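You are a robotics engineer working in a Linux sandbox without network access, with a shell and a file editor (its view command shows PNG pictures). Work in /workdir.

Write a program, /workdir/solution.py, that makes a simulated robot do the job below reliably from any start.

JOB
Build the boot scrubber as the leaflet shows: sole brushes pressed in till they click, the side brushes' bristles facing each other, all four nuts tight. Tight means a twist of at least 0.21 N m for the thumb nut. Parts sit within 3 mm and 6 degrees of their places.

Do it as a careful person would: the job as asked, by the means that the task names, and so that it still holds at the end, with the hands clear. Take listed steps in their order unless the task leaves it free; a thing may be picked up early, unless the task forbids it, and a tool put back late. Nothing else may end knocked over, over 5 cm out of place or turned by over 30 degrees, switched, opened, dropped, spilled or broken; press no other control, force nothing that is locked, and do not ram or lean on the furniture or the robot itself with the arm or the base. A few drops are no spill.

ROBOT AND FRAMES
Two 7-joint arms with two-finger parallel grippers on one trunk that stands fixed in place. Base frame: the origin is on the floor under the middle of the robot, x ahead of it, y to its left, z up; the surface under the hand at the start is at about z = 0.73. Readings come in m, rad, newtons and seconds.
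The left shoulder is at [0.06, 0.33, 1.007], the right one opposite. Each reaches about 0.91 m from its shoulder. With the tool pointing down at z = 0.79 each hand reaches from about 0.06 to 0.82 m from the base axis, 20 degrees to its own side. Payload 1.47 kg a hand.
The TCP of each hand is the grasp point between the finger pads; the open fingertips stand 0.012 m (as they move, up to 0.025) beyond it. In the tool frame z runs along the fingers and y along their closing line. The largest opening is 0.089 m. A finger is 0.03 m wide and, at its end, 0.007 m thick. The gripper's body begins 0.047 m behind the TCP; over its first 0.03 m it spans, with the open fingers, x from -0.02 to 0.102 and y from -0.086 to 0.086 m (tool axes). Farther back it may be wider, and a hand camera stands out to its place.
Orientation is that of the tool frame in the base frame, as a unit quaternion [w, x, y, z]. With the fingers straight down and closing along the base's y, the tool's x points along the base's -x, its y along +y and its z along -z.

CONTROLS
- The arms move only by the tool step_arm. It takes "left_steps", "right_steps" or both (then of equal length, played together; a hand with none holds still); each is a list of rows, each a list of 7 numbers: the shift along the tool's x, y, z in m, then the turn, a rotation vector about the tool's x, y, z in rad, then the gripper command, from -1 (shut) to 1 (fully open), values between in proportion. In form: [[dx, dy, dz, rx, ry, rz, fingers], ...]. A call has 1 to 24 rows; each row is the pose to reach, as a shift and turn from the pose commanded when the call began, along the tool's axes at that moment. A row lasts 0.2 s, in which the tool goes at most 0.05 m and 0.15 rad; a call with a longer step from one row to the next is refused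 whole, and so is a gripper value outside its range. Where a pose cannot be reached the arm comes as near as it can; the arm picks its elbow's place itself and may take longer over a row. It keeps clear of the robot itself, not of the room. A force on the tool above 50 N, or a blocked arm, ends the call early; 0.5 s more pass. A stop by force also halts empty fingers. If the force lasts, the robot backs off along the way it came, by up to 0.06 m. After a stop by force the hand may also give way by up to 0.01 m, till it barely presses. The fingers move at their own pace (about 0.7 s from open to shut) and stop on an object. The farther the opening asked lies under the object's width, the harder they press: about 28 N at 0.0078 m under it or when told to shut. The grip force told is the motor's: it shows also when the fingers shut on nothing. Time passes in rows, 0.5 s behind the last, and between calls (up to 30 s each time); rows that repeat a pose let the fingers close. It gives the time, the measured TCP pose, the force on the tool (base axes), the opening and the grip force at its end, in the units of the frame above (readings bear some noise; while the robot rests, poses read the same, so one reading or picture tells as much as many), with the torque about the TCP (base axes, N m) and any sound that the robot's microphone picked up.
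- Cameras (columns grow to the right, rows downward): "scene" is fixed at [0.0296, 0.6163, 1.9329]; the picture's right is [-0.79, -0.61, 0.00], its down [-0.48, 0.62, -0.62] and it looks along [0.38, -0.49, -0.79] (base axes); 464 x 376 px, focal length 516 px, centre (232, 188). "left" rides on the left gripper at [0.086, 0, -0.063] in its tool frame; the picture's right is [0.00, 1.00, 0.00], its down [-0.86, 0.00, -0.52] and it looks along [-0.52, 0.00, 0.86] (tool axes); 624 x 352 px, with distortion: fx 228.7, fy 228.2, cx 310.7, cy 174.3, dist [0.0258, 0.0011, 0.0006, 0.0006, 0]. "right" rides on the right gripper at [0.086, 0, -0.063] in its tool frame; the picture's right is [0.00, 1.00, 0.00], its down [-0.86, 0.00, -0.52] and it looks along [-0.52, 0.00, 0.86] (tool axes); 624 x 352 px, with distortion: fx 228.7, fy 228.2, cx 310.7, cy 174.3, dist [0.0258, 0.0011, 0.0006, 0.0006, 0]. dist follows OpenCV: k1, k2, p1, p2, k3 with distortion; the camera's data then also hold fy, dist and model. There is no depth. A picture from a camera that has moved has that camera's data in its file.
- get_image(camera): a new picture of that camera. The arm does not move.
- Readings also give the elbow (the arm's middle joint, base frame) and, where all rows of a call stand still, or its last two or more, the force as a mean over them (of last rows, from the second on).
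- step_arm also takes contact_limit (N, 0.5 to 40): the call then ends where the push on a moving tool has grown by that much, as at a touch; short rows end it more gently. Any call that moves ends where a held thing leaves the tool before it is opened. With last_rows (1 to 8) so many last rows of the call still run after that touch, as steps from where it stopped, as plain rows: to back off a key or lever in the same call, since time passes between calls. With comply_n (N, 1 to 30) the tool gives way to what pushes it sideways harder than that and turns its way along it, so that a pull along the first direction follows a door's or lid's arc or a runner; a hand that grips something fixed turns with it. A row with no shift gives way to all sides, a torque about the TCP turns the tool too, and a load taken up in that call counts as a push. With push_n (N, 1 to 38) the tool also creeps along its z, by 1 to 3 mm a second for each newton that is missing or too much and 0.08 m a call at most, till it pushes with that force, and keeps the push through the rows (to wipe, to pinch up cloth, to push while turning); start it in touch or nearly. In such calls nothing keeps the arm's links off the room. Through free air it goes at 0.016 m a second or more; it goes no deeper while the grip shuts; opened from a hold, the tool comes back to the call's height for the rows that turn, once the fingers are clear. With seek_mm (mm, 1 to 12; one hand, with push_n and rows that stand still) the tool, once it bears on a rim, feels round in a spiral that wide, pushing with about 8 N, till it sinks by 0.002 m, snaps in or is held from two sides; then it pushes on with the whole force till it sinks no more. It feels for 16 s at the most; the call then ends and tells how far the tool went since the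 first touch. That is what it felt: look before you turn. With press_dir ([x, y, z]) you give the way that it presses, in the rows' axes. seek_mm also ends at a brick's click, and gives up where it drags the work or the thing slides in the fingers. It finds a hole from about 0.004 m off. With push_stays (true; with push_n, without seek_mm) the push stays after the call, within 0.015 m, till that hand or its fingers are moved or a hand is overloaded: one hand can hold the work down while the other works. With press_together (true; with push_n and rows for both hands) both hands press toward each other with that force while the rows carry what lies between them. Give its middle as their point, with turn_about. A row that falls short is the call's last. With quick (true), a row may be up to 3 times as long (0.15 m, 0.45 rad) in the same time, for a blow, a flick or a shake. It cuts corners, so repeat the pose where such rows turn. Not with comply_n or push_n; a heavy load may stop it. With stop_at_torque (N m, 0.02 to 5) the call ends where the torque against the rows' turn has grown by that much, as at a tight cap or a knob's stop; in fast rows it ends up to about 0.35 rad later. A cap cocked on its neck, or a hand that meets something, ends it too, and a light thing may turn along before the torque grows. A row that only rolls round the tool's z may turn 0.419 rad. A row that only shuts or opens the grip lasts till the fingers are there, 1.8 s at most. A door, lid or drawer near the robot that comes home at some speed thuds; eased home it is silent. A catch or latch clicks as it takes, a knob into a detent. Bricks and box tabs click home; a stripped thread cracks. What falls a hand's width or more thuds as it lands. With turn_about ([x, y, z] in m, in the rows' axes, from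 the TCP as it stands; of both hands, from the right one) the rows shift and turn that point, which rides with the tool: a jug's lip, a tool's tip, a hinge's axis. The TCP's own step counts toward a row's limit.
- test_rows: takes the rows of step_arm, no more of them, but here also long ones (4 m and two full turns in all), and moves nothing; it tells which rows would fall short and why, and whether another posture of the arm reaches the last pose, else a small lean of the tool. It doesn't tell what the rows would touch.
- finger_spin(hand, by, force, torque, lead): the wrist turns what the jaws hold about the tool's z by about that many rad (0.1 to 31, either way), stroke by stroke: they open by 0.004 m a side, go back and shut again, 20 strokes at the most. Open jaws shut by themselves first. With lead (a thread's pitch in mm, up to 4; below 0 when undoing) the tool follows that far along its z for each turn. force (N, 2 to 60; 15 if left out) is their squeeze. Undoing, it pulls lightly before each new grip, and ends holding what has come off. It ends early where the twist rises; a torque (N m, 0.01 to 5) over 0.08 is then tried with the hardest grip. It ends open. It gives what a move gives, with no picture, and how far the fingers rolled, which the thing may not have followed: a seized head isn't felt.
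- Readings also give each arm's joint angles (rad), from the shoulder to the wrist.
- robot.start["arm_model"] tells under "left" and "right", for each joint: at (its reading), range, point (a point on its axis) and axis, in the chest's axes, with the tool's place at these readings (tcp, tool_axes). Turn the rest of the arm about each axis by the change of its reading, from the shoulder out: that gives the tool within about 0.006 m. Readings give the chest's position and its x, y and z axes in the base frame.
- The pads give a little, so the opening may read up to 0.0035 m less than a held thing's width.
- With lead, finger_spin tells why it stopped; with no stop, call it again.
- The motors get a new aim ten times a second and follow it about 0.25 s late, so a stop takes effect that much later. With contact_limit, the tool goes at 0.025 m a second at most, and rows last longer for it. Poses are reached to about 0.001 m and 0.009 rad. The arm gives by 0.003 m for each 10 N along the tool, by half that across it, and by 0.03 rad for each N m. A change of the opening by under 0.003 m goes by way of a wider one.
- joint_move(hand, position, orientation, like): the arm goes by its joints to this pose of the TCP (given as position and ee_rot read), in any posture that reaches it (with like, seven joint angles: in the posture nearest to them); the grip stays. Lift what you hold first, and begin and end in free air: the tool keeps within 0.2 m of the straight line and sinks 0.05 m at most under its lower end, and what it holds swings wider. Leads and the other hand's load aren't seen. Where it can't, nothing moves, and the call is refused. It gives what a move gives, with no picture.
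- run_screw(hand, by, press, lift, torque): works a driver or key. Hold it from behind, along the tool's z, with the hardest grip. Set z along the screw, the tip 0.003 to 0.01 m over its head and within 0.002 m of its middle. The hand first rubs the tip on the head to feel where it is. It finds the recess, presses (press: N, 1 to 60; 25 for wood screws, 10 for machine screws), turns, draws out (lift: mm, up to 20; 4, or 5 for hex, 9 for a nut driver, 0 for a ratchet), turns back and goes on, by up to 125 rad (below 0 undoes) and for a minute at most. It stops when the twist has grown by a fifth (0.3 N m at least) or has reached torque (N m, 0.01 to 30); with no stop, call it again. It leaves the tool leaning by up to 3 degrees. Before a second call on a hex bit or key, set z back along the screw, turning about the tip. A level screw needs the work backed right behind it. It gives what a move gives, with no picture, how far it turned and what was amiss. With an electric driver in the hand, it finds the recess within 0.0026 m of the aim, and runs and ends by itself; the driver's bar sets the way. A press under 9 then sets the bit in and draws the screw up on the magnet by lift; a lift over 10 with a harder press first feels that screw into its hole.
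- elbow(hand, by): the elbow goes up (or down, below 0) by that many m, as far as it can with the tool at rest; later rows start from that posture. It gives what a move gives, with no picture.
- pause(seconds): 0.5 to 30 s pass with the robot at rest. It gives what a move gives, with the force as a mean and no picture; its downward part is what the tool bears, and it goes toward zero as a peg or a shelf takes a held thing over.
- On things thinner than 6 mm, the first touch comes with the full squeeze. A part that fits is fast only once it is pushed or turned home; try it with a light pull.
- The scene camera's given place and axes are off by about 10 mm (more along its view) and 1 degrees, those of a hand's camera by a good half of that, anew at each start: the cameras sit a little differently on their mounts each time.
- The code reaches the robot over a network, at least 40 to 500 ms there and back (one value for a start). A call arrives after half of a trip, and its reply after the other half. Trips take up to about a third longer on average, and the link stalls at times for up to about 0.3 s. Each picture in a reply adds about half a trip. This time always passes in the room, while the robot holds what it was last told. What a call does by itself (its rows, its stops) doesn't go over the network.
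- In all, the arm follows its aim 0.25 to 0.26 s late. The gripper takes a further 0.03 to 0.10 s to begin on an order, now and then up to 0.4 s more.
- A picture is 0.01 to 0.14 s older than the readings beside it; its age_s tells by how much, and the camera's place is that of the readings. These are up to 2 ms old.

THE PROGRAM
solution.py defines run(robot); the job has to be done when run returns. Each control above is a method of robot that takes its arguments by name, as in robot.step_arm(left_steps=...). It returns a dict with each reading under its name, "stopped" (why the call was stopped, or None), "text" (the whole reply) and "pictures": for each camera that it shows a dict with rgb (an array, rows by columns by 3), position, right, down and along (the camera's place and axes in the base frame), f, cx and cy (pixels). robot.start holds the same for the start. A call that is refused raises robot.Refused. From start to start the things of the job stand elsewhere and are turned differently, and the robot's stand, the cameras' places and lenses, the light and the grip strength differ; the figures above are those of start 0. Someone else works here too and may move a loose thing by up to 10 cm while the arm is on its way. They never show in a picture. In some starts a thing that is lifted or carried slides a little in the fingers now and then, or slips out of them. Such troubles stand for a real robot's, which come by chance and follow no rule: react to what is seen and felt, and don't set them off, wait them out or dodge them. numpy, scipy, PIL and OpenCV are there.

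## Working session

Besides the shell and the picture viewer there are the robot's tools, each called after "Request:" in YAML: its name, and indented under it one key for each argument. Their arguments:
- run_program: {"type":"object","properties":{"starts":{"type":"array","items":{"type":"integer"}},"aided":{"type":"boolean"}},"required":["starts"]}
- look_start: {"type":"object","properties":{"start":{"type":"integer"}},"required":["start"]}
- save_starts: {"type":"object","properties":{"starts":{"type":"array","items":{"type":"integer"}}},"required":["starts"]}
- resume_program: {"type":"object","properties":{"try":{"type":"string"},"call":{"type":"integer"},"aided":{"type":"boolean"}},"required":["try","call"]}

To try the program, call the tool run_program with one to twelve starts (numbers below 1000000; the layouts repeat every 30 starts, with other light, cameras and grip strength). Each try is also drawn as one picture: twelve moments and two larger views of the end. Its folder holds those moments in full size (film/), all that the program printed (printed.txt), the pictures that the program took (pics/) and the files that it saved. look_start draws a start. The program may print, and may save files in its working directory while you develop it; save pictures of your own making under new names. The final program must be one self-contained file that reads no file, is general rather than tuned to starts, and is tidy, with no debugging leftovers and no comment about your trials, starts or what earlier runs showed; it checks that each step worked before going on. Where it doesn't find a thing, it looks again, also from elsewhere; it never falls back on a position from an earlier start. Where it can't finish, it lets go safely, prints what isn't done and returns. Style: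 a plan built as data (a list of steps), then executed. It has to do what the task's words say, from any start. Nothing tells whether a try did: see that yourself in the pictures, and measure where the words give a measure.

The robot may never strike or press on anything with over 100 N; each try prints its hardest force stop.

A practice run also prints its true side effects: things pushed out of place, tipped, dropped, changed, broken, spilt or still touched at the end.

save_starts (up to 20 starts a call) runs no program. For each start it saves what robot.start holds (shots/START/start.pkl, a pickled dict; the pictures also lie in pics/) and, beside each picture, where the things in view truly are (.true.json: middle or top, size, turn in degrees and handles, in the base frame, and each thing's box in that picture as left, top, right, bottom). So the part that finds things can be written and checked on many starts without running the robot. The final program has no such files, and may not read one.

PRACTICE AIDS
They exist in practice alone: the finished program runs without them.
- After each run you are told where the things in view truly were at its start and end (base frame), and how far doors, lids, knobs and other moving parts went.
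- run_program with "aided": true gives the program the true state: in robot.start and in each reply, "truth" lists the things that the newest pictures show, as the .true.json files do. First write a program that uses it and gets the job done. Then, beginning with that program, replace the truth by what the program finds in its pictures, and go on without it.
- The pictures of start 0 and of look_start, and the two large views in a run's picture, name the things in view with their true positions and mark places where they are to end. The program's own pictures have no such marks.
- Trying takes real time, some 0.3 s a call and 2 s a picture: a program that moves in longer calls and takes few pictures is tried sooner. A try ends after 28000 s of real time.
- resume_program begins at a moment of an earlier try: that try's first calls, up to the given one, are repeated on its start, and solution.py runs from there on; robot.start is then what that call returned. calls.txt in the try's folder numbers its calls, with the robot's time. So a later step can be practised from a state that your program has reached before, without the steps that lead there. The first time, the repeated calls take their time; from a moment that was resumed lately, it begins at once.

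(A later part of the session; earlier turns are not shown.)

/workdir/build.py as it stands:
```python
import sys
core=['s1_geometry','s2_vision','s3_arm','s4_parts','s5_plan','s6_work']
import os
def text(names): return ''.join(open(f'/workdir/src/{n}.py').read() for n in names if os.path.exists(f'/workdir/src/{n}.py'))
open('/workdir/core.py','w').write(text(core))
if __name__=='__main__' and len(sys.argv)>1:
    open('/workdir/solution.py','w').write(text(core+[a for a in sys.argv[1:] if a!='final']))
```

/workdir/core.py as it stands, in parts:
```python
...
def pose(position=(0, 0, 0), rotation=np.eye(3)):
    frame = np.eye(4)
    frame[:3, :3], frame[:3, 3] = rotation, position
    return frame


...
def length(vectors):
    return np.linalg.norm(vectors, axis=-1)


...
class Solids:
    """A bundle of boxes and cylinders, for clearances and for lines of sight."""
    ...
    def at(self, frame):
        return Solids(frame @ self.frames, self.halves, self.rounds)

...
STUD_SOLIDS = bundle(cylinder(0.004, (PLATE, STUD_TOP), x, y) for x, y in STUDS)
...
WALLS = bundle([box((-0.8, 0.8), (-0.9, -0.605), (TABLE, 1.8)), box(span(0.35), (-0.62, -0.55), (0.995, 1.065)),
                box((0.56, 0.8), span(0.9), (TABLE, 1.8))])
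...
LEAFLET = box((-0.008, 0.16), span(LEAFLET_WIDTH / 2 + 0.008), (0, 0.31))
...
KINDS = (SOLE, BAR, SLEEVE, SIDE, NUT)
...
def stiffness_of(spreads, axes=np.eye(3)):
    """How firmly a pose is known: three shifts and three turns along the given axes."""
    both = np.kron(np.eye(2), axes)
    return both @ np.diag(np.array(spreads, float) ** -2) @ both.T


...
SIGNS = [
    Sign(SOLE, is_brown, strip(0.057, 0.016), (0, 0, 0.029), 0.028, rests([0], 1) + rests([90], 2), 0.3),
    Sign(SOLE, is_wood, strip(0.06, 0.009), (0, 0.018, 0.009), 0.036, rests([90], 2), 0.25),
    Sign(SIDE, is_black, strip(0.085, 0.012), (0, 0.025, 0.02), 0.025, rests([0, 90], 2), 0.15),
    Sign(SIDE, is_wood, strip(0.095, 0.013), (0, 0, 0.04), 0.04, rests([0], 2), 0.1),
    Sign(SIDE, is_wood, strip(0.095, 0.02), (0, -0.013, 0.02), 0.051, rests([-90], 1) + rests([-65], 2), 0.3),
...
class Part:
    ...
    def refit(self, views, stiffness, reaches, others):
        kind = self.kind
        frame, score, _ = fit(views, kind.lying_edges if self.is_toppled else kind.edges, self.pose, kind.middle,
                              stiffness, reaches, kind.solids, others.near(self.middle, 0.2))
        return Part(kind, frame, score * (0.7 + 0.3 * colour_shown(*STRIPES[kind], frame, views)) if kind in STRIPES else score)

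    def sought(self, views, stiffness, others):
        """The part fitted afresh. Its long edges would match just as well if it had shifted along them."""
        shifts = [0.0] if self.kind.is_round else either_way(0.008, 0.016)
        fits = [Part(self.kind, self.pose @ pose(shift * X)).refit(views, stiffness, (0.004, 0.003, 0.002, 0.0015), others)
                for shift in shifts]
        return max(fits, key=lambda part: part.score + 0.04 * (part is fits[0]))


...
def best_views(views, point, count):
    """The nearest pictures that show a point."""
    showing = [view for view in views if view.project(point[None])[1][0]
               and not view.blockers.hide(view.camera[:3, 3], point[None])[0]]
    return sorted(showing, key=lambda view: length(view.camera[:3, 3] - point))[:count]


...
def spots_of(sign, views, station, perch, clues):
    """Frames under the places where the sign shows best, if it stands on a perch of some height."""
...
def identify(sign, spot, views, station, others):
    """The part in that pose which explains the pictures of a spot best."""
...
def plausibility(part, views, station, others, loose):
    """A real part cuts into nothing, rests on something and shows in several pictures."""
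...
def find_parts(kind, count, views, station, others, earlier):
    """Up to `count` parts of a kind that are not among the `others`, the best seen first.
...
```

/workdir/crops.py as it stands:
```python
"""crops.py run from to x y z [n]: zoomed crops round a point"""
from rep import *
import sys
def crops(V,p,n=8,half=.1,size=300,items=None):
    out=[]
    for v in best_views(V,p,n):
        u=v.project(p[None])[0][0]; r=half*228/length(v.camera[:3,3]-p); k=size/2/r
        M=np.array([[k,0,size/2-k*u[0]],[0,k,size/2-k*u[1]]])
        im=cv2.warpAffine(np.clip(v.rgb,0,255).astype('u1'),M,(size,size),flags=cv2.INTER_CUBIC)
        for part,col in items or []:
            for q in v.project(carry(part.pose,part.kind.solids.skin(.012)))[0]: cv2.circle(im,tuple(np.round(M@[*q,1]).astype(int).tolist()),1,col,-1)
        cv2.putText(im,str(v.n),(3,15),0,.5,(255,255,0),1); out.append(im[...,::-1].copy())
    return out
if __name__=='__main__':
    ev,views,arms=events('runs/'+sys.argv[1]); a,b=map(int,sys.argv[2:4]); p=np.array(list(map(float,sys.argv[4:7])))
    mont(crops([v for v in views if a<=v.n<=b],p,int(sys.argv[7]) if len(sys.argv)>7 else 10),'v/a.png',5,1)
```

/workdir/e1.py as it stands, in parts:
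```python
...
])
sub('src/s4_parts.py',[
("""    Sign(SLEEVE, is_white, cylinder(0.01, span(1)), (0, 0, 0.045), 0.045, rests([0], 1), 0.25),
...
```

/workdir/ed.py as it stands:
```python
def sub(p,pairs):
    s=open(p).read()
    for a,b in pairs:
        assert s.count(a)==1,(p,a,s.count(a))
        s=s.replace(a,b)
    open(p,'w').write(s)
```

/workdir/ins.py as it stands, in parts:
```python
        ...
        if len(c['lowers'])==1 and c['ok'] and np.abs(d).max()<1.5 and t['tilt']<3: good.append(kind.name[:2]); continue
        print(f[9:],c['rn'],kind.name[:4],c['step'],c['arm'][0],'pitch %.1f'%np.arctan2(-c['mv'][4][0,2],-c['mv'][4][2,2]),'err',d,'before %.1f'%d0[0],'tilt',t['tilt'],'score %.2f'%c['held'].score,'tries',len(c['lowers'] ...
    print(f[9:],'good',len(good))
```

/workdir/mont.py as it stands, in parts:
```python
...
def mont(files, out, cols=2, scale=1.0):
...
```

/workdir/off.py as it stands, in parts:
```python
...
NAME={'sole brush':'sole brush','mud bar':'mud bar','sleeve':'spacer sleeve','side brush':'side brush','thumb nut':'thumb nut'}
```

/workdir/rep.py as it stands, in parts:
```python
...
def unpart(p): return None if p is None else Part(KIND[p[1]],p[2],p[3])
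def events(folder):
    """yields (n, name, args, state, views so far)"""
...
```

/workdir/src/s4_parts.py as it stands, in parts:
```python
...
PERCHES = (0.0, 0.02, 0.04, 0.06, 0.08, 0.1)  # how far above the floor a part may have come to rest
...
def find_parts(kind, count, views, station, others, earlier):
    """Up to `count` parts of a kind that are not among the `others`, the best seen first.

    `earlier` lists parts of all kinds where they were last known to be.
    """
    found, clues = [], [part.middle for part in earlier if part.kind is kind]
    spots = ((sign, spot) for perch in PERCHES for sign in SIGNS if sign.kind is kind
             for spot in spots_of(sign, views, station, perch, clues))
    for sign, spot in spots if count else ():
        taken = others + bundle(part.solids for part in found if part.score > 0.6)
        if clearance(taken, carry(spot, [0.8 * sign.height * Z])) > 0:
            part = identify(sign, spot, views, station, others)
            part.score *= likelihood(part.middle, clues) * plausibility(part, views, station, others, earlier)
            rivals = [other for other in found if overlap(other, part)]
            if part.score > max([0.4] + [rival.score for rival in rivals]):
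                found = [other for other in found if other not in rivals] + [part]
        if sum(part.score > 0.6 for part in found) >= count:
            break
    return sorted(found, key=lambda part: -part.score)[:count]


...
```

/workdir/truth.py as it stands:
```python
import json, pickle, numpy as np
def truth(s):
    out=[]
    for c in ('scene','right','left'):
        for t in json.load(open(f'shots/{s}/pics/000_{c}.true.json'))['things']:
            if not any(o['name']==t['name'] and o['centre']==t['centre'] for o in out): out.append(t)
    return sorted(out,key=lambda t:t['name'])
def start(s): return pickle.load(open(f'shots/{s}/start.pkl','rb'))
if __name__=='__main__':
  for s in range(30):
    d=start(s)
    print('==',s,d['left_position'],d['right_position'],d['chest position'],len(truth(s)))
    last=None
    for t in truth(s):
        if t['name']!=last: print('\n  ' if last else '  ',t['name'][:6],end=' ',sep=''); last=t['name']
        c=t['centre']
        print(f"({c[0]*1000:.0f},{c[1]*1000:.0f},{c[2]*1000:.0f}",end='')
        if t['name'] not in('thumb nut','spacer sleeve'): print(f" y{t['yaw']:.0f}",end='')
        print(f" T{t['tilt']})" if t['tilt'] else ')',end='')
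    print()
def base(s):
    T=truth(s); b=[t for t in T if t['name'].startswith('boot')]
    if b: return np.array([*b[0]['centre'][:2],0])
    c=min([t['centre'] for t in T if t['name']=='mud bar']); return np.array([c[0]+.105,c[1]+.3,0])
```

```bash
cd /workdir; sed -n 301,600p src/s6*.py; cat src/dev_rec.py src/dev_nospin.py src/dev_drill.py; cat t_init.py
```

```text
    def begin(self):
        views = [self.view(arm, self.robot.start) for arm in self.arms]
        for attempt in range(4):
            try:
                return self.find_station(views)
            except Setback as setback:
                print(f'Looking again: {setback}.')
                self.tours += 1
                views = [view for arm in self.arms for view in self.looks(
                    arm, [(0.5, arm.side * y, 1.12, 0.3 * attempt - arm.side * np.pi / 2, 0) for y in (0.0, 0.2)])]
        raise Setback("the scrubber's base was not found")

    def grab(self, move, tool):
        """Goes along the fingers to a pose and shuts them on the part; else it draws back."""
        arm, name, outlook = move.arm, move.part.kind.name, move.arm.aim
        arm.move = move
        if not (arm.line(tool @ pose(-0.035 * Z), step=0.005, touch=6) and arm.line(arm.exact(tool), step=0.004, touch=6)):
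            arm.line(outlook, step=0.01)
            raise Setback(f'the fingers met something on their way to the {name}')
        arm.grip(0)
        if not arm.holds_squarely():
            arm.grip(move.opening)
            arm.line(outlook, step=0.01)
            raise Setback(f'the fingers did not close on the {name}')
        lag = (inverse(arm.pose) @ tool)[:3, 3] * [1, 0, 1]
        arm.held = Part(move.part.kind, pose(lag) @ inverse(move.grasp.tool))

    def take(self, move):
        """Looks closely at a part and grips it. Tells whether it did, or else the move must be chosen anew."""
        arm, kind = move.arm, move.part.kind
        outlook = move.hold @ move.grasp.tool @ pose(-LOOK_BACK * Z)
        self.travel(arm, self.raised(arm, outlook, HOVER))
        arm.opening = move.opening
        arm.line(outlook, settle=3)
        views, others = [self.look(arm)], self.clutter(without=move.part)
        seen = Part(kind, move.hold).sought(views, NEARLY_THERE, others)
        if seen.score < 0.35:
            raise Setback(f'the {kind.name} is not where it was seen')
        if kind is BAR and seen.is_toppled:
            arm.line(seen.pose @ move.grasp.tool @ pose(-0.035 * Z), step=0.005, settle=2, touch=6)
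            views.append(self.look(arm))
            seen = seen.sought(views, LYING_THERE, others)
            if is_reversed(seen, views):
                move.part.pose = seen.pose @ pose(2 * BAR.middle, turn(np.pi * Y))
                return False
        self.grab(move, seen.pose @ move.grasp.tool)
        self.loose.remove(move.part)
        return True

    def hand_over(self, giver, move):
        """Passes the part to the other arm, whose move this is."""
        self.bring(giver, move.hold, 0.0)
        tool, taker = giver.pose @ giver.held.pose @ move.grasp.tool, move.arm
        taker.grip(move.opening)
        self.swing(taker, tool @ pose(-LOOK_BACK * Z))
        self.grab(move, tool)
        self.let_go(giver)
        giver.line(giver.aim @ pose(-LOOK_BACK * Z), step=0.01)
        self.park(giver)

    def regard(self, arm):
        """Takes a picture to see whether the part has slid in the fingers, and returns it."""
        view, kind = self.look(arm), arm.held.kind
        stiffness = stiffness_of(IN_HAND, view.tool[:3, :3])
        frame, score, evidence = max(
            (fit([view], kind.close_edges, shifted(view.tool @ arm.held.pose, -slide * Z), kind.middle, stiffness,
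                 (0.003, 0.002, 0.0015, 0.001), kind.solids) for slide in np.arange(-0.005, SLIDE + 0.001, 0.005)),
            key=lambda result: result[1])
        if not arm.holds_squarely() or (score < 0.25 and evidence > 10):
            raise Setback(f'the {kind.name} sits askew in the fingers')
        shift = carry(inverse(view.tool) @ frame, kind.middle) - arm.held.middle
        if abs(shift[2]) > 0.0035 and score > 0.4 and kind not in (SOLE, BAR):  # those show their depth too poorly
            arm.held = Part(kind, shifted(arm.held.pose, shift * [1, 0, 1]), score)
        return view

    def bring(self, arm, goal, height):
        """Carries the held part to some height over a goal."""
        self.ferry(arm, arm.tool_for(goal, height))
        arm.line(arm.tool_for(goal, height), step=0.004, settle=1, touch=3)
        if arm.is_empty():
            raise Setback(f'the {arm.held.kind.name} is no longer in the fingers')

    def part_with(self, arm):
        self.astray.append(Part(arm.held.kind, arm.pose @ arm.held.pose))
        arm.held = None

    def let_go(self, arm):
        arm.grip(max(arm.move.grasp.width, arm.gap) + 0.0065)
        arm.aim = arm.pose.copy()
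        self.part_with(arm)

    def set_aside(self, arm, place, goal):
        self.bring(arm, goal, HEADROOM)
        arm.sink(HEADROOM + 3 * SLIDE)
        self.let_go(arm)
        self.loose.append(Part(place.kind, place.pose, 1.0))
        self.rise(arm)

    def click_in(self, arm, step, goal):
        """Lowers a sole brush and presses it into its pocket. Tells whether it clicked."""
        for reach in (3, 3, 5):
            arm.sink(arm.height_over(goal) + 0.008)
            if not arm.has_clicked():
                arm.press(20, seek=reach)
            if not arm.has_clicked() and arm.height_over(goal) < step.past:
                arm.press(28)
            if arm.has_clicked():
                return True
            arm.line(shifted(arm.aim, 0.003 * Z), step=0.003)
        return False

    def slide_in(self, arm, step, goal):
        """Lowers a part, the robot feeling round for the way wherever it catches. Tells whether it went in."""
        for reach in (3, 3, 3, 5):
            arm.sink(arm.height_over(goal) + 0.008)
            if step.kind is NUT or arm.height_over(goal) > step.past:
                arm.press(5 if step.kind.is_round else 3, seek=reach)
            if arm.height_over(goal) + step.proud < step.past:
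                if arm.height_over(goal) > 0.001 and step.kind is not NUT:
                    arm.press(8)
                return True
            arm.line(shifted(arm.aim, 0.002 * Z), step=0.003)
        return False

    def insert(self, arm, step, goal):
        goal, above = inverse(self.station) @ goal, step.rise - step.proud + HEADROOM
        self.bring(arm, self.station @ goal, above)
        arm.sounds -= CLICKS
        for _ in range(2):
            self.follow_station([self.regard(arm)])
            arm.line(arm.tool_for(self.station @ goal, above), step=0.002, touch=3)
            arm.line(arm.exact(arm.tool_for(self.station @ goal, above - 0.005)), step=0.0015, touch=3)
            if (self.click_in if step.kind is SOLE else self.slide_in)(arm, step, self.station @ goal):
                return self.let_go(arm)
            arm.line(shifted(arm.aim, (above - arm.height_over(self.station @ goal)) * Z), step=0.004, settle=1)
        raise Setback(f'the {step.kind.name} does not go in')

    def on_seat(self, step, views):
        """How far above its seat the pictures show the step's part, or None if it is not there."""
        seat = self.station @ step.seat
        spreads = stiffness_of([0.0008, 0.0008, 0.003, 0.02, 0.02, 0.02])
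        part = max((Part(step.kind, shifted(seat, height * Z)).refit(views, spreads, (0.003, 0.002, 0.0015), self.clutter())
                    for height in np.arange(0, 1.6 * step.proud + 0.001, 0.004)), key=lambda part: part.score)
        x, y, height = part.middle - carry(seat, step.kind.middle)
        is_there = np.hypot(x, y) < 0.003 and part.tilt < 0.1 and abs(height) < 0.0025 + 1.6 * step.proud
        return height if is_there and part.score > (0.28 if step.kind is NUT else 0.42) else None

    def tighten(self, step, arm=None):
        """Runs a nut down its stud and tightens it, starting from any arm unless one is there."""
        seat, grasp = self.station @ step.seat, GRASPS[NUT][0]
        if arm is None:
            arm, frame = self.planner().handiest(Part(NUT, seat), grasp)
            self.travel(arm, shifted(frame @ grasp.tool, LOOK_BACK * Z))
            arm.grip(grasp.width + 0.016)
        is_tight = False
        for _ in range(8):
            height = self.on_seat(step, [self.look(arm)])
            if height is None:
                raise Setback('the thumb nut is not on its stud')
            if is_tight and height < 0.0015:
                return self.rise(arm)
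            facing = downward(np.arctan2(-arm.pose[1, 0], -arm.pose[0, 0]))
            arm.opening = grasp.width + 0.012
            arm.line(arm.exact(pose(carry(seat, grasp.tool[:3, 3] + max(height, 0) * Z), facing)), step=0.004, settle=1)
            is_tight = 'twist' in arm.call('finger_spin', hand=arm.name, by=16, torque=TWIST, lead=THREAD_PITCH)
            arm.aim, arm.opening = arm.pose.copy(), arm.gap
        raise Setback('the thumb nut does not run down')

    @contextlib.contextmanager
    def trying(self, tool, arm):
        """Remembers a pose of the tool at which something went wrong, so that the next try differs."""
        self.shunned.append((arm, tool))
        yield
        self.shunned.pop()

    def fetch(self, step):
        """Chooses a move toward a step and takes its part."""
        for _ in range(3):
            self.free_hands()
            move = self.planner().choose(step)
            with self.trying(move.hold @ move.grasp.tool, move.arm):
                if self.take(move):
                    return move
        raise Setback(f'it is not clear which way round the {step.kind.name} lies')

    def advance(self, step):
        """Makes the next move toward a step. Tells whether that completes it."""
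        move = self.fetch(step)
        if move.onward:
            self.hand_over(move.arm, move.onward)
            move = move.onward
        with self.trying(move.goal @ move.grasp.tool, move.arm):
            if not move.is_final:
                self.set_aside(move.arm, move.place, move.goal)
                return False
            self.insert(move.arm, step, move.goal)
        if step.kind is NUT:
            self.tighten(step, move.arm)
        else:
            self.rise(move.arm)
            if self.on_seat(step, [self.look(move.arm)]) is None:
                raise Setback(f'the {step.kind.name} is not seen in its place')
        return True

    def free_hands(self):
        """Brings both hands up, after setting aside what they still hold."""
        for arm in self.arms:
            if arm.held and arm.is_empty():
                self.part_with(arm)
            if not arm.held:
                self.rise(arm)
        for arm in self.arms:
            if arm.held:
                self.park(next(other for other in self.arms if other is not arm))
                self.set_aside(arm, *self.planner().shelter(arm))

    def take_stock(self, step):
        """Looks everything over. Tells whether the step is complete after all."""
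        self.free_hands()
        for _ in range(2):
            views = self.survey()
            is_there = self.on_seat(step, best_views(views, carry(self.station, step.seat[:3, 3]), 4)) is not None
            self.find_loose(views, self.done + [step] * is_there)
            if all(part.kind is not step.kind for part in self.astray):
                break
        if is_there and step.kind is NUT:
            self.tighten(step)
        return is_there

    def press_home(self, step):
        """Presses on a sole brush in its pocket with shut fingers."""
        arm, frame = self.planner().handiest(Part(SOLE, self.station @ step.seat), PRESS)
        self.travel(arm, self.raised(arm, frame @ PRESS.tool, HOVER))
        arm.grip(0)
        arm.line(frame @ PRESS.tool, step=0.005, touch=6)
        arm.sink(0.012)
        arm.press(25)
        self.rise(arm)

    def secure_soles(self, step):
        """Presses the sole brushes again if one did not click, or if a catch was heard to let go."""
        if any('pop' in arm.sounds for arm in self.arms) or (
                step.kind is SOLE and not any(arm.has_clicked() for arm in self.arms)):
            for fitted in self.done + [step]:
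                if fitted.kind is SOLE:
                    self.press_home(fitted)
        for arm in self.arms:
            arm.sounds.clear()

    def carry_out(self, step):
        is_known = True
        for _ in range(ROUNDS):
            try:
                if (self.advance if is_known else self.take_stock)(step):
                    self.secure_soles(step)
                    self.done.append(step)
                    return self.account(self.done)
                is_known = not is_known
            except Setback as setback:
                print(f'Setback with the {step.text}: {setback}.')
                is_known = False
        raise Setback(f'the {step.text} failed again and again')

    def leave(self):
        """Takes both hands out of the way, after putting down what they hold."""
        for _ in range(3):
            with contextlib.suppress(Setback):
                self.free_hands()
        for arm in self.arms:
            with contextlib.suppress(Setback):
                if arm.held:
                    arm.sink(arm.pose[2, 3] - TABLE)
                    self.let_go(arm)
                    self.rise(arm)
                self.park(arm)


def run(robot):
    job = Job(robot)
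    try:
        job.begin()
        for step in PLAN:
            job.carry_out(step)
    except Setback as setback:
        print(f'Stopped: {setback}.')
    job.leave()
    missing = [step.text for step in PLAN if step not in job.done]
    print('Not done: ' + '; '.join(missing) + '.' if missing else 'The boot scrubber is built.')


# ---- development only: records all calls
import pickle, time, traceback
np.set_printoptions(suppress=True, linewidth=200, precision=4)
CAP = 3200
class Rec:
    def __init__(s, robot):
        s.r = robot; s.start = robot.start; s.Refused = robot.Refused; s.log = []; s.t0 = time.time(); s.clock = 0; s.n = 0
        s.add('start', {}, robot.start)
    def add(s, name, kw, rep):
        rep = dict(rep); pics = {}; rep['aim'] = s.__dict__.get('aim')
        for k, p in (rep.get('pictures') or {}).items():
            p = dict(p); p['rgb'] = cv2.imencode('.png', np.asarray(p['rgb']))[1]; pics[k] = p
        rep['pictures'] = pics; s.log.append((name, kw, rep, time.time() - s.t0)); s.clock = rep.get('clock', s.clock)
    def note(s, *a): s.log.append(('note', a, {}, time.time() - s.t0))
    def save(s):
        good = []
        for e in s.log:
            try: pickle.dumps(e); good.append(e)
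            except Exception: print('unpicklable', e[0], str(e[1])[:40])
        pickle.dump(good, open('rec.pkl', 'wb'))
    def __getattr__(s, name):
        def f(**kw):
            s.n += 1
            if s.clock > CAP: raise RuntimeError('cap')
            try: rep = getattr(s.r, name)(**kw)
            except s.Refused as e:
                s.log.append((name, kw, {'refused': str(e), 'pictures': {}}, time.time() - s.t0)); raise
            s.add(name, kw, rep); return rep
        return f
def plain(x):
    if isinstance(x, Part): return ('part', x.kind.name, x.pose, x.score)
    if isinstance(x, Step): return ('step', PLAN.index(x))
    if isinstance(x, Arm): return x.name
    if isinstance(x, Move): return ('move', x.arm.name, plain(x.part), x.hold, x.grasp.tool, x.opening, x.goal, x.is_final, x.cost, plain(x.onward))
    if isinstance(x, View): return 'view'
    if isinstance(x, Kind): return x.name
    if isinstance(x, (list, tuple)): return [plain(y) for y in x]
    return x if x is None or isinstance(x, (np.ndarray, np.generic, int, float, str)) else type(x).__name__
def state(j):
    return dict(station=j.station, leaflet=j.leaflet.frames, done=[PLAN.index(x) for x in j.done], loose=plain(j.loose), astray=plain(j.astray), clock=j.robot.clock, n=j.robot.n,
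                arms=[dict(mount=a.mount, bias=a.bias, gain=a.gain, held=plain(a.held), pose=a.pose, aim=a.aim, gap=a.gap, click=a.has_clicked()) for a in j.arms])
def traced(cls, name):
    f = getattr(cls, name)
    def g(self, *a, **k):
        self.robot.note('>' + name, plain(a), state(self))
        try: r = f(self, *a, **k)
        except Setback as e:
            self.robot.note('!' + name, str(e), state(self)); raise
        self.robot.note('<' + name, plain(r), state(self)); return r
    setattr(cls, name, g)
for _n in 'find_station find_loose follow_station survey circle tour'.split(): traced(Bench, _n)
for _n in 'take hand_over bring regard set_aside click_in slide_in press_home insert on_seat tighten take_stock carry_out'.split(): traced(Job, _n)
_rows = Arm.rows
def rows(self, targets, **o):
    self.robot.aim = targets[-1]; return _rows(self, targets, **o)
Arm.rows = rows
_run = run
def run(robot):
    rec = Rec(robot)
    try: _run(rec)
    except Exception: print(traceback.format_exc()[-300:] if rec.clock <= CAP else 'CAP')
    finally: rec.save(); print('clock', rec.clock, 'wall', round(time.time() - rec.t0))
def _nospin(self, step, arm=None):
    if arm:
        self.on_seat(step, [self.look(arm)]); self.rise(arm)
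Job.tighten = _nospin


# ---- development only: lets parts fall on the way, to practise picking them up again
CAP = 2600
_follow, _carry_out = Arm.follow, Job.carry_out
drill = dict(left=0, rng=None)
def follow(self, targets, touch):
    if drill['left'] > 0 and len(targets) > 8:
        drill['left'] -= 1
        k = int(drill['rng'].integers(2, len(targets)))
        if not _follow(self, targets[:k], touch): return False
        if self.held.kind is BAR:
            self.line(self.aim @ spin(drill['rng'].choice([-.25, .25]) * X), touch=8); targets, k = [self.aim], 0
        self.opening = min(OPEN, self.gap + 0.035); self.rows(targets[k:k + 4]); self.aim = self.pose.copy()
        self.gap = 0.0
        print('drop', self.held.kind.name, 'call', self.robot.n)
        raise Setback('dropped')
    return _follow(self, targets, touch)
Arm.follow = follow
def _run(robot):
    job = Job(robot); job.begin(); rng = drill['rng'] = np.random.default_rng(int(job.station[0, 3] * 1e6))
    drops = [rng.choice([3, 4]), rng.choice([5, 6, 7, 8]), rng.choice([9, 10]), rng.choice([11, 12]), rng.choice([6, 9, 10, 13])]
    for i, step in enumerate(PLAN):
        drill['left'] = drops.count(i)
        try: job.carry_out(step)
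        except Setback as e:
            print('FAILED', i, 'call', robot.n); break
    print('done', len(job.done))
    job.leave()
"""initial search on recorded surveys"""
from rep import *
from truth import truth,base
import sys
for f in sys.argv[1:]:
    s=int(f.split('start')[1]); ev,views,arms=events('runs/'+f); e=[e for e in ev if e[1]=='<find_station'][0]; st=e[3]
    for a,x in zip(arms,st['arms']): a.mount,a.gain=x['mount'],x['gain']
    S=st['station']; V=views[e[4]-18:e[4]]; T=truth(s%30); t=time.time(); out=[]
    O=STUD_SOLIDS.at(S)+Solids(st['leaflet'],LEAFLET.halves,[False])+WALLS.at(S)
    for k in KINDS:
        P=find_parts(k,k.count,V,S,O,[]); r=[]
        for p in P:
            tt=min((x for x in T if x['name']==NAME[k.name]),key=lambda x:length(p.middle-x['centre'])); d=length(p.middle-tt['centre']-S[:3,3]+base(s%30))*1e3
            r.append((d,p.score,abs(np.degrees(p.tilt)-tt['tilt']) if k in(NUT,BAR) else 0))
        r=np.array(r).reshape(-1,3); out.append('%s%s e%.1f s%.2f%s'%(k.name[:3],'' if len(P)==k.count else 'MISSING',r[:,0].max(),r[:,1].min(),' T%.0f'%r[:,2].max() if r[:,2].max()>4 else ''))
    print(f,' | '.join(out),'%.0fs'%(time.time()-t),flush=True)
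```

```bash
cd /workdir; export OMP_NUM_THREADS=1 OPENBLAS_NUM_THREADS=1; cat rep.py; cat > t_init2.py <<'E'
"""initial search on recorded surveys, verbose for one kind"""
from rep import *
import core
from truth import truth,base
import sys
f=sys.argv[1]; k=KINDS[int(sys.argv[2])]
s=int(f.split('start')[1]); ev,views,arms=events('runs/'+f); e=[e for e in ev if e[1]=='<find_station'][0]; st=e[3]
for a,x in zip(arms,st['arms']): a.mount,a.gain=x['mount'],x['gain']
S=st['station']; V=views[e[4]-18:e[4]]; T=truth(s%30); t=time.time(); out=[]
O=STUD_SOLIDS.at(S)+Solids(st['leaflet'],LEAFLET.halves,[False])+WALLS.at(S)
def err(p):
    tt=min((x for x in T if x['name']==NAME[k.name]),key=lambda x:length(p.middle-x['centre'])); return (p.middle-tt['centre']-S[:3,3]+base(s%30))*1e3
_id=core.identify
def idf(sign,spot,*a):
    t=time.time(); p=_id(sign,spot,*a)
    print(SIGNS.index(sign),spot[:3,3].round(3),'score %.2f'%p.score,'pl %.2f'%plausibility(p,V,S,O,[]),'nv',len(best_views(V,p.middle,9)),'tilt %.0f'%np.degrees(p.tilt),err(p).round(1),'%.1fs'%(time.time()-t),flush=True); return p
core.identify=idf
P=core.find_parts(k,k.count,V,S,O,[])
for p in P: print('->',p.score,err(p).round(1))
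E
timeout 100 python t_init2.py 013_start23 0 | head -30 & sleep 3; timeout 100 python t_init2.py 015_start60 3 | head -20 > /tmp/o2; wait; cat /tmp/o2
```

```text
"""replay helpers for executor logs"""
from off import *
KIND={k.name:k for k in KINDS}
def unpart(p): return None if p is None else Part(KIND[p[1]],p[2],p[3])
def events(folder):
    """yields (n, name, args, state, views so far)"""
    log=pickle.load(open(f'{folder}/rec.pkl','rb'))
    class R: start=log[0][2]
    arms=[Arm(R,n) for n in ('left','right')]; views=[]; n=0; out=[]
    for name,kw,rep,t in log:
        if name=='note':
            st=kw[2]
            for a,s in zip(arms,st['arms']): a.mount,a.bias,a.gain=s['mount'],np.r_[s['bias'],0,0,0][:6],s['gain']
            out.append((n,kw[0],kw[1],st,len(views))); continue
        if name!='start': n+=1
        if 'left_position' in rep:
            for a in arms: a.read(rep)
        for a in arms:
            if a.name in rep['pictures']:
                p=dict(rep['pictures'][a.name]); p['rgb']=cv2.imdecode(p['rgb'],1)
                v=View(a,p,arms[0].solids()+arms[1].solids()); v.raw=v.raw.astype('u1'); v.truth=rep.get('truth'); v.n=n; v.gap=a.gap; v.read=a.pose; views.append(v)
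    return out,views,arms
View.rgb=property(lambda v:v.raw*v.arm.gain)
_col=View.colours
def colours(self,pixels):
    return np.minimum(cv2.remap(self.raw.astype('f4') if self.raw.dtype==np.uint8 else self.raw,pixels.astype(np.float32),None,cv2.INTER_LINEAR,borderMode=cv2.BORDER_REPLICATE)*self.arm.gain,255*self.arm.gain.min())
View.colours=colours
def true_of(v,kind,near):
    c=[t for t in v.truth or [] if t['name']==NAME[kind.name]]
    return min(c,key=lambda t:length(near-t['centre'])) if c else None
def regards(folder):
    ev,views,arms=events(folder); first=None
    for n,name,args,st,k in ev:
        if name=='<take': first=[unpart(a['held']) for a in st['arms'] if a['held']][0]
        if name=='<regard': yield views[k-1],first,[unpart(a['held']) for a in st['arms'] if a['held']][0],st
0 [0.515 0.274 0.742] score 0.83 pl 1.00 nv 9 tilt 0 [-0.2  0.2  0. ] 0.7s
0 [0.431 0.274 0.742] score 0.73 pl 1.00 nv 8 tilt 0 [ 0.1 -0.1  0. ] 0.7s
0 [0.687 0.244 0.73 ] score 0.58 pl 1.00 nv 8 tilt 6 [-1.5 -1.9  2.4] 1.7s
1 [ 0.547 -0.248  0.742] score 0.42 pl 0.80 nv 9 tilt 69 [-152.3 -492.9   14.4] 1.6s
1 [ 0.551 -0.32   0.742] score 0.34 pl 0.80 nv 7 tilt 76 [-147.4 -563.1   11.7] 1.5s
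0 [0.679 0.242 0.75 ] score 0.58 pl 1.00 nv 8 tilt 5 [-1.6 -2.   3.3] 1.8s
0 [0.513 0.252 0.762] score 0.42 pl 0.80 nv 9 tilt 6 [-6.6  0.1 13.4] 1.6s
0 [0.435 0.27  0.762] score 0.73 pl 1.00 nv 8 tilt 0 [ 0.1 -0.1  0. ] 1.7s
1 [ 0.543 -0.252  0.762] score 0.41 pl 0.80 nv 9 tilt 57 [-153.7 -493.2   19.6] 1.6s
1 [ 0.543 -0.324  0.762] score 0.35 pl 0.80 nv 8 tilt 61 [-124.2 -559.7   23. ] 1.4s
1 [ 0.559 -0.286  0.822] score 0.32 pl 0.80 nv 5 tilt 86 [-140.4 -510.1   83.7] 0.7s
1 [ 0.303 -0.3    0.842] score 0.57 pl 0.64 nv 2 tilt 85 [-135.6 -577.   104.7] 0.3s
1 [ 0.635 -0.294  0.842] score 0.39 pl 0.80 nv 3 tilt 91 [ -33.7 -542.3  102.4] 0.6s
1 [ 0.517 -0.522  0.83 ] score 0.11 pl 0.64 nv 2 tilt 91 [-168.8 -744.5   87.2] 0.0s
1 [ 0.563 -0.278  0.842] score 0.34 pl 0.64 nv 2 tilt 87 [-134.4 -521.2  108.3] 0.6s
1 [0.547 0.512 0.83 ] score 0.05 pl 0.64 nv 2 tilt 90 [ 27.9 227.4  85.8] 0.0s
-> 0.8342830538749695 [-0.2  0.2  0. ]
-> 0.7345903515815735 [ 0.1 -0.1  0. ]
-> 0.5824442505836487 [-1.6 -2.   3.3]
2 [ 0.615 -0.292  0.742] score 0.91 pl 1.00 nv 9 tilt 0 [-0.2 -0.3  0. ] 1.0s
2 [ 0.735 -0.34   0.73 ] score 0.55 pl 1.00 nv 7 tilt 12 [-0.4 -0.1  0.7] 2.5s
2 [ 0.611 -0.194  0.742] score 0.35 pl 1.00 nv 9 tilt 0 [ 0.  48.4 -0. ] 2.5s
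2 [0.283 0.002 0.73 ] score 0.04 pl 0.80 nv 8 tilt 1 [-331.2  291.3  -12.1] 0.3s
2 [ 0.615 -0.39   0.742] score 0.36 pl 1.00 nv 5 tilt 0 [  -0.9 -130.1   -0. ] 1.9s
2 [ 0.711 -0.352  0.73 ] score 0.09 pl 0.80 nv 7 tilt 2 [-26.6  -3.3  -4. ] 0.3s
2 [ 0.759 -0.32   0.73 ] score 0.17 pl 0.80 nv 7 tilt 5 [ 0.6 -0.6 -1.8] 2.4s
3 [0.955 0.329 0.73 ] score 0.01 pl 1.00 nv 3 tilt 0 [193.2 668.4  -5.2] 0.1s
3 [ 0.585 -0.176  0.742] score 0.24 pl 0.80 nv 9 tilt 0 [  0.3 129.   -1.2] 2.3s
3 [0.955 0.437 0.73 ] score 0.07 pl 1.00 nv 4 tilt 1 [343.3 721.3 -12. ] 0.1s
3 [ 0.765 -0.342  0.73 ] score 0.55 pl 1.00 nv 7 tilt 12 [-0.4 -0.1  0.6] 2.2s
3 [ 0.585 -0.392  0.742] score 0.36 pl 1.00 nv 5 tilt 0 [  -0.9 -130.1   -0. ] 1.9s
3 [ 0.955 -0.407  0.73 ] score 0.03 pl 1.00 nv 3 tilt 1 [192.6 -69.3  -5.6] 0.1s
3 [0.843 0.475 0.73 ] score 0.05 pl 1.00 nv 3 tilt 1 [258.8 765.3 -11.8] 0.1s
4 [ 0.581 -0.286  0.742] score 0.24 pl 0.80 nv 9 tilt 63 [-28.3  -0.8   5.4] 2.1s
2 [ 0.731 -0.338  0.75 ] score 0.26 pl 1.00 nv 7 tilt 6 [-17.9  -0.1   9.5] 2.3s
2 [ 0.609 -0.286  0.762] score 0.91 pl 1.00 nv 9 tilt 0 [-0.2 -0.3  0. ] 1.0s
2 [ 0.283 -0.038  0.75 ] score 0.07 pl 0.80 nv 8 tilt 2 [-328.4  248.2    6.9] 0.3s
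2 [0.283 0.06  0.75 ] score 0.07 pl 0.80 nv 7 tilt 88 [-320.   344.    12.2] 0.3s
2 [ 0.609 -0.188  0.762] score 0.13 pl 1.00 nv 9 tilt 91 [ 6.4 91.2 22.3] 0.3sTraceback (most recent call last):
  File "/workdir/t_init2.py", line 18, in <module>
    P=core.find_parts(k,k.count,V,S,O,[])
  File "/workdir/core.py", line 1154, in find_parts
    part = identify(sign, spot, views, station, others)
  File "/workdir/t_init2.py", line 16, in idf
    print(SIGNS.index(sign),spot[:3,3].round(3),'score %.2f'%p.score,'pl %.2f'%plausibility(p,V,S,O,[]),'nv',len(best_views(V,p.middle,9)),'tilt %.0f'%np.degrees(p.tilt),err(p).round(1),'%.1fs'%(time.time()-t),flush=True); return p
    ~~~~~^^^^^^^^^^^^^^^^^^^^^^^^^^^^^^^^^^^^^^^^^^^^^^^^^^^^^^^^^^^^^^^^^^^^^^^^^^^^^^^^^^^^^^^^^^^^^^^^^^^^^^^^^^^^^^^^^^^^^^^^^^^^^^^^^^^^^^^^^^^^^^^^^^^^^^^^^^^^^^^^^^^^^^^^^^^^^^^^^^^^^^^^^^^^^^^^^^^^^^^^^^^^^^^^^^^^
BrokenPipeError: [Errno 32] Broken pipe
Exception ignored on flushing sys.stdout:
BrokenPipeError: [Errno 32] Broken pipe
```

```bash
cd /workdir; export OMP_NUM_THREADS=1 OPENBLAS_NUM_THREADS=1; cat truth.py; python -c "
from truth import *
for s in (23,0):
    for t in truth(s):
        if 'brush' in t['name']: print(s,t)
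"; cat b3.py
```

```text
import json, pickle, numpy as np
def truth(s):
    out=[]
    for c in ('scene','right','left'):
        for t in json.load(open(f'shots/{s}/pics/000_{c}.true.json'))['things']:
            if not any(o['name']==t['name'] and o['centre']==t['centre'] for o in out): out.append(t)
    return sorted(out,key=lambda t:t['name'])
def start(s): return pickle.load(open(f'shots/{s}/start.pkl','rb'))
if __name__=='__main__':
  for s in range(30):
    d=start(s)
    print('==',s,d['left_position'],d['right_position'],d['chest position'],len(truth(s)))
    last=None
    for t in truth(s):
        if t['name']!=last: print('\n  ' if last else '  ',t['name'][:6],end=' ',sep=''); last=t['name']
        c=t['centre']
        print(f"({c[0]*1000:.0f},{c[1]*1000:.0f},{c[2]*1000:.0f}",end='')
        if t['name'] not in('thumb nut','spacer sleeve'): print(f" y{t['yaw']:.0f}",end='')
        print(f" T{t['tilt']})" if t['tilt'] else ')',end='')
    print()
def base(s):
    T=truth(s); b=[t for t in T if t['name'].startswith('boot')]
    if b: return np.array([*b[0]['centre'][:2],0])
    c=min([t['centre'] for t in T if t['name']=='mud bar']); return np.array([c[0]+.105,c[1]+.3,0])
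23 {'name': 'side brush', 'centre': [0.535, -0.284, 0.762], 'size': [0.051, 0.19, 0.04], 'yaw': -177.0, 'tilt': 0, 'foot_top_z': [0.742, 0.782], 'box': [320, 184, 394, 202]}
23 {'name': 'side brush', 'centre': [0.673, -0.32, 0.76], 'size': [0.051, 0.19, 0.04], 'yaw': -41.0, 'tilt': 8, 'foot_top_z': [0.729, 0.792]}
23 {'name': 'sole brush', 'centre': [0.43, 0.275, 0.762], 'size': [0.12, 0.036, 0.04], 'yaw': -90.0, 'tilt': 0, 'foot_top_z': [0.742, 0.782], 'box': [75, 201, 136, 224]}
23 {'name': 'sole brush', 'centre': [0.515, 0.275, 0.762], 'size': [0.12, 0.036, 0.04], 'yaw': -90.0, 'tilt': 0, 'foot_top_z': [0.742, 0.782], 'box': [97, 175, 140, 188]}
23 {'name': 'sole brush', 'centre': [0.686, 0.244, 0.758], 'size': [0.12, 0.036, 0.04], 'yaw': -4.0, 'tilt': 8, 'foot_top_z': [0.73, 0.787], 'box': [133, 84, 152, 117]}
0 {'name': 'side brush', 'centre': [0.598, -0.285, 0.762], 'size': [0.051, 0.19, 0.04], 'yaw': 0.0, 'tilt': 0, 'foot_top_z': [0.742, 0.782], 'box': [244, 134, 287, 179]}
0 {'name': 'side brush', 'centre': [0.748, -0.34, 0.755], 'size': [0.051, 0.19, 0.04], 'yaw': 173.0, 'tilt': 14, 'foot_top_z': [0.73, 0.781], 'box': [211, 105, 258, 145]}
0 {'name': 'sole brush', 'centre': [0.48, 0.275, 0.762], 'size': [0.12, 0.036, 0.04], 'yaw': -90.0, 'tilt': 0, 'foot_top_z': [0.742, 0.782], 'box': [147, 293, 191, 343]}
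0 {'name': 'sole brush', 'centre': [0.565, 0.275, 0.762], 'size': [0.12, 0.036, 0.04], 'yaw': -90.0, 'tilt': 0, 'foot_top_z': [0.742, 0.782], 'box': [121, 273, 166, 322]}
0 {'name': 'sole brush', 'centre': [0.65, 0.275, 0.762], 'size': [0.12, 0.036, 0.04], 'yaw': -90.0, 'tilt': 0, 'foot_top_z': [0.742, 0.782], 'box': [97, 256, 142, 303]}
"""b3.py n cases...: shows the result of the search on the crops"""
from b2 import *
from crops import crops
import core
ims=[]; N=int(sys.argv[1])
for f in sys.argv[2:]:
    kind,V,T,b,new=case(f'cases/{f}.pkl'); core.KINDS=(kind,); b.find_loose(V,b.done); t=new[-1]; c=np.array(t['centre'])
    P=[p for p in b.loose if p.kind is kind]; p=min(P,key=lambda p:length(p.middle-c),default=None)
    if p: print(f,'true',t['centre'],t['yaw'],t['tilt'],'err',((p.middle-c)*1e3).round(1),'x',p.pose[:3,0].round(2),'up',p.pose[:3,2].round(2),'s%.2f'%p.score)
    cs=crops(V,c,N,half=.05 if kind.is_round else .11,size=250,items=[(p,(255,255,0)) for p in P]); ims+=cs+[0*cs[0]]*(N-len(cs))
mont(ims,'v/a.png',6,1)
```

```bash
cd /workdir; export OMP_NUM_THREADS=1 OPENBLAS_NUM_THREADS=1; cat > t_init3.py <<'E'
from rep import *
import core
from truth import truth,base
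from crops import crops
import sys
ims=[]
for f,ki,at in (('013_start23',0,[0.686,0.244,0.758]),('015_start60',3,[0.748,-0.34,0.755])):
    k=KINDS[ki]
    s=int(f.split('start')[1]); ev,views,arms=events('runs/'+f); e=[e for e in ev if e[1]=='<find_station'][0]; st=e[3]
    for a,x in zip(arms,st['arms']): a.mount,a.gain=x['mount'],x['gain']
    S=st['station']; V=views[e[4]-18:e[4]]; T=truth(s%30)
    O=STUD_SOLIDS.at(S)+Solids(st['leaflet'],LEAFLET.halves,[False])+WALLS.at(S)
    def err(p):
        tt=min((x for x in T if x['name']==NAME[k.name]),key=lambda x:length(p.middle-x['centre'])); return (p.middle-tt['centre']-S[:3,3]+base(s%30))*1e3
    old=min((unpart(p) for p in st['loose']),key=lambda p:length(p.middle-at))
    print('old',old.score,np.degrees(old.tilt),err(old).round(1),old.pose[:3,2].round(2))
    bv=best_views(V,old.middle,6)
    r=old.refit(bv,stiffness_of([0.002,0.002,0.001,.02,.02,.02]),(0.003,0.002,0.0015),O); print('old refit',r.score,np.degrees(r.tilt),err(r).round(1))
    sign=[x for x in SIGNS if x.kind is k][0]
    spot=min(spots_of(sign,V,S,0,[]),key=lambda sp:length(sp[:2,3]-at[:2]))
    p=identify(sign,spot,V,S,O); print('new',p.score,np.degrees(p.tilt),err(p).round(1),p.pose[:3,2].round(2))
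    for i in range(4):
        p2=p.sought(bv, stiffness_of([0.002] * 3 + [0.08, 0.03, 0.03], p.pose[:3, :3]), O) if i==0 else p2.sought(bv, stiffness_of([0.002] * 3 + [0.08, 0.03, 0.03], p.pose[:3, :3]), O); print('again',p2.score,np.degrees(p2.tilt),err(p2).round(1))
    ims+=crops(V,np.array(at),4,half=.11,size=350,items=[(p,(255,255,0))])
mont(ims,'v/a.png',4,1)
E
python t_init3.py
```

```text
old 0.5129043220331401 3.7321672481653563 [-1.7 -2.1  4.2] [ 0.06 -0.02  1.  ]
old refit 0.58557004 4.33289938433227 [-1.6 -2.   3.9]
new 0.5757265 6.123019890728565 [-1.5 -1.9  2.4] [ 0.11 -0.02  0.99]
again 0.57765806 5.853220127116814 [-1.5 -1.9  2.6]
again 0.58005637 5.784449133405816 [-1.5 -2.   2.7]
again 0.57724893 5.759914210103154 [-1.5 -2.   2.7]
again 0.57876825 5.775095498770698 [-1.5 -2.   2.7]
old 0.5568520426750183 10.69683257206379 [-0.1 -0.1  0.3] [ 0.18 -0.02  0.98]
old refit 0.55427366 11.51366213958787 [-0.3 -0.1  0.5]
new 0.5545355 12.028452627836911 [-0.4 -0.1  0.7] [ 0.21 -0.02  0.98]
again 0.5530263 11.95779514296154 [-0.4 -0.1  0.6]
again 0.55193806 11.969929865247263 [-0.4 -0.1  0.6]
again 0.5518586 11.961001947597822 [-0.4 -0.1  0.6]
again 0.5518871 11.977124492289814 [-0.4 -0.1  0.6]
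```

View /workdir/v/a.png

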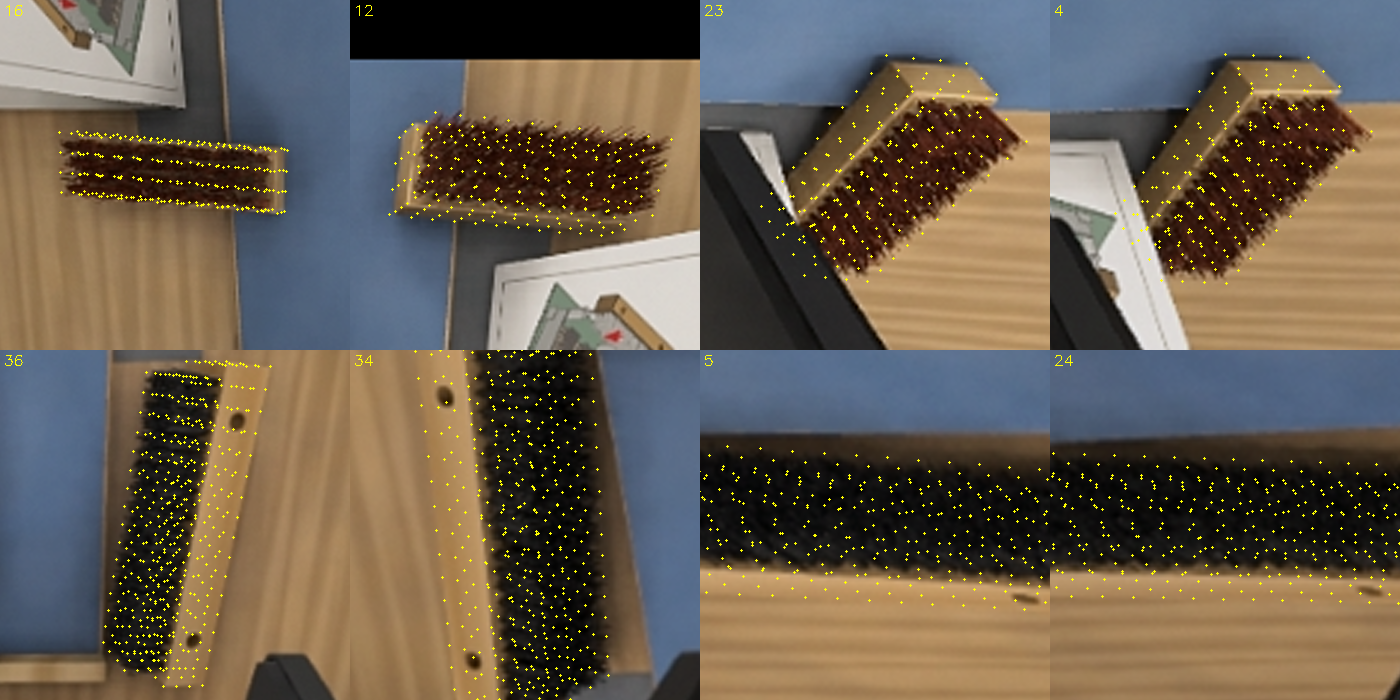

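```bash
cd /workdir; export OMP_NUM_THREADS=1 OPENBLAS_NUM_THREADS=1; cp -r src src_v5; python - <<'E'
from ed import sub
sub('src/s4_parts.py',[("""    spots = ((sign, spot) for perch in PERCHES for sign in SIGNS if sign.kind is kind
""","""    spots = ((sign, spot) for perch in (PERCHES if earlier else PERCHES[:2]) for sign in SIGNS if sign.kind is kind
""")])
E
python build.py dev_rec dev_nospin dev_drill; (time timeout 500 python fake.py 11 2>&1 | tail -5)
```

```text
11/0 soL0.6 soL0.6 soL0.1 muR0.2 muR0.2 slL0.5 slL0.5 slR0.5 slL0.5 siR0.3 siL0.3 thR0.0 thR0.0 thR0.2 thR0.6  sw44 el10 14s
real	0m14.252s
user	0m13.988s
sys	0m0.258s
```

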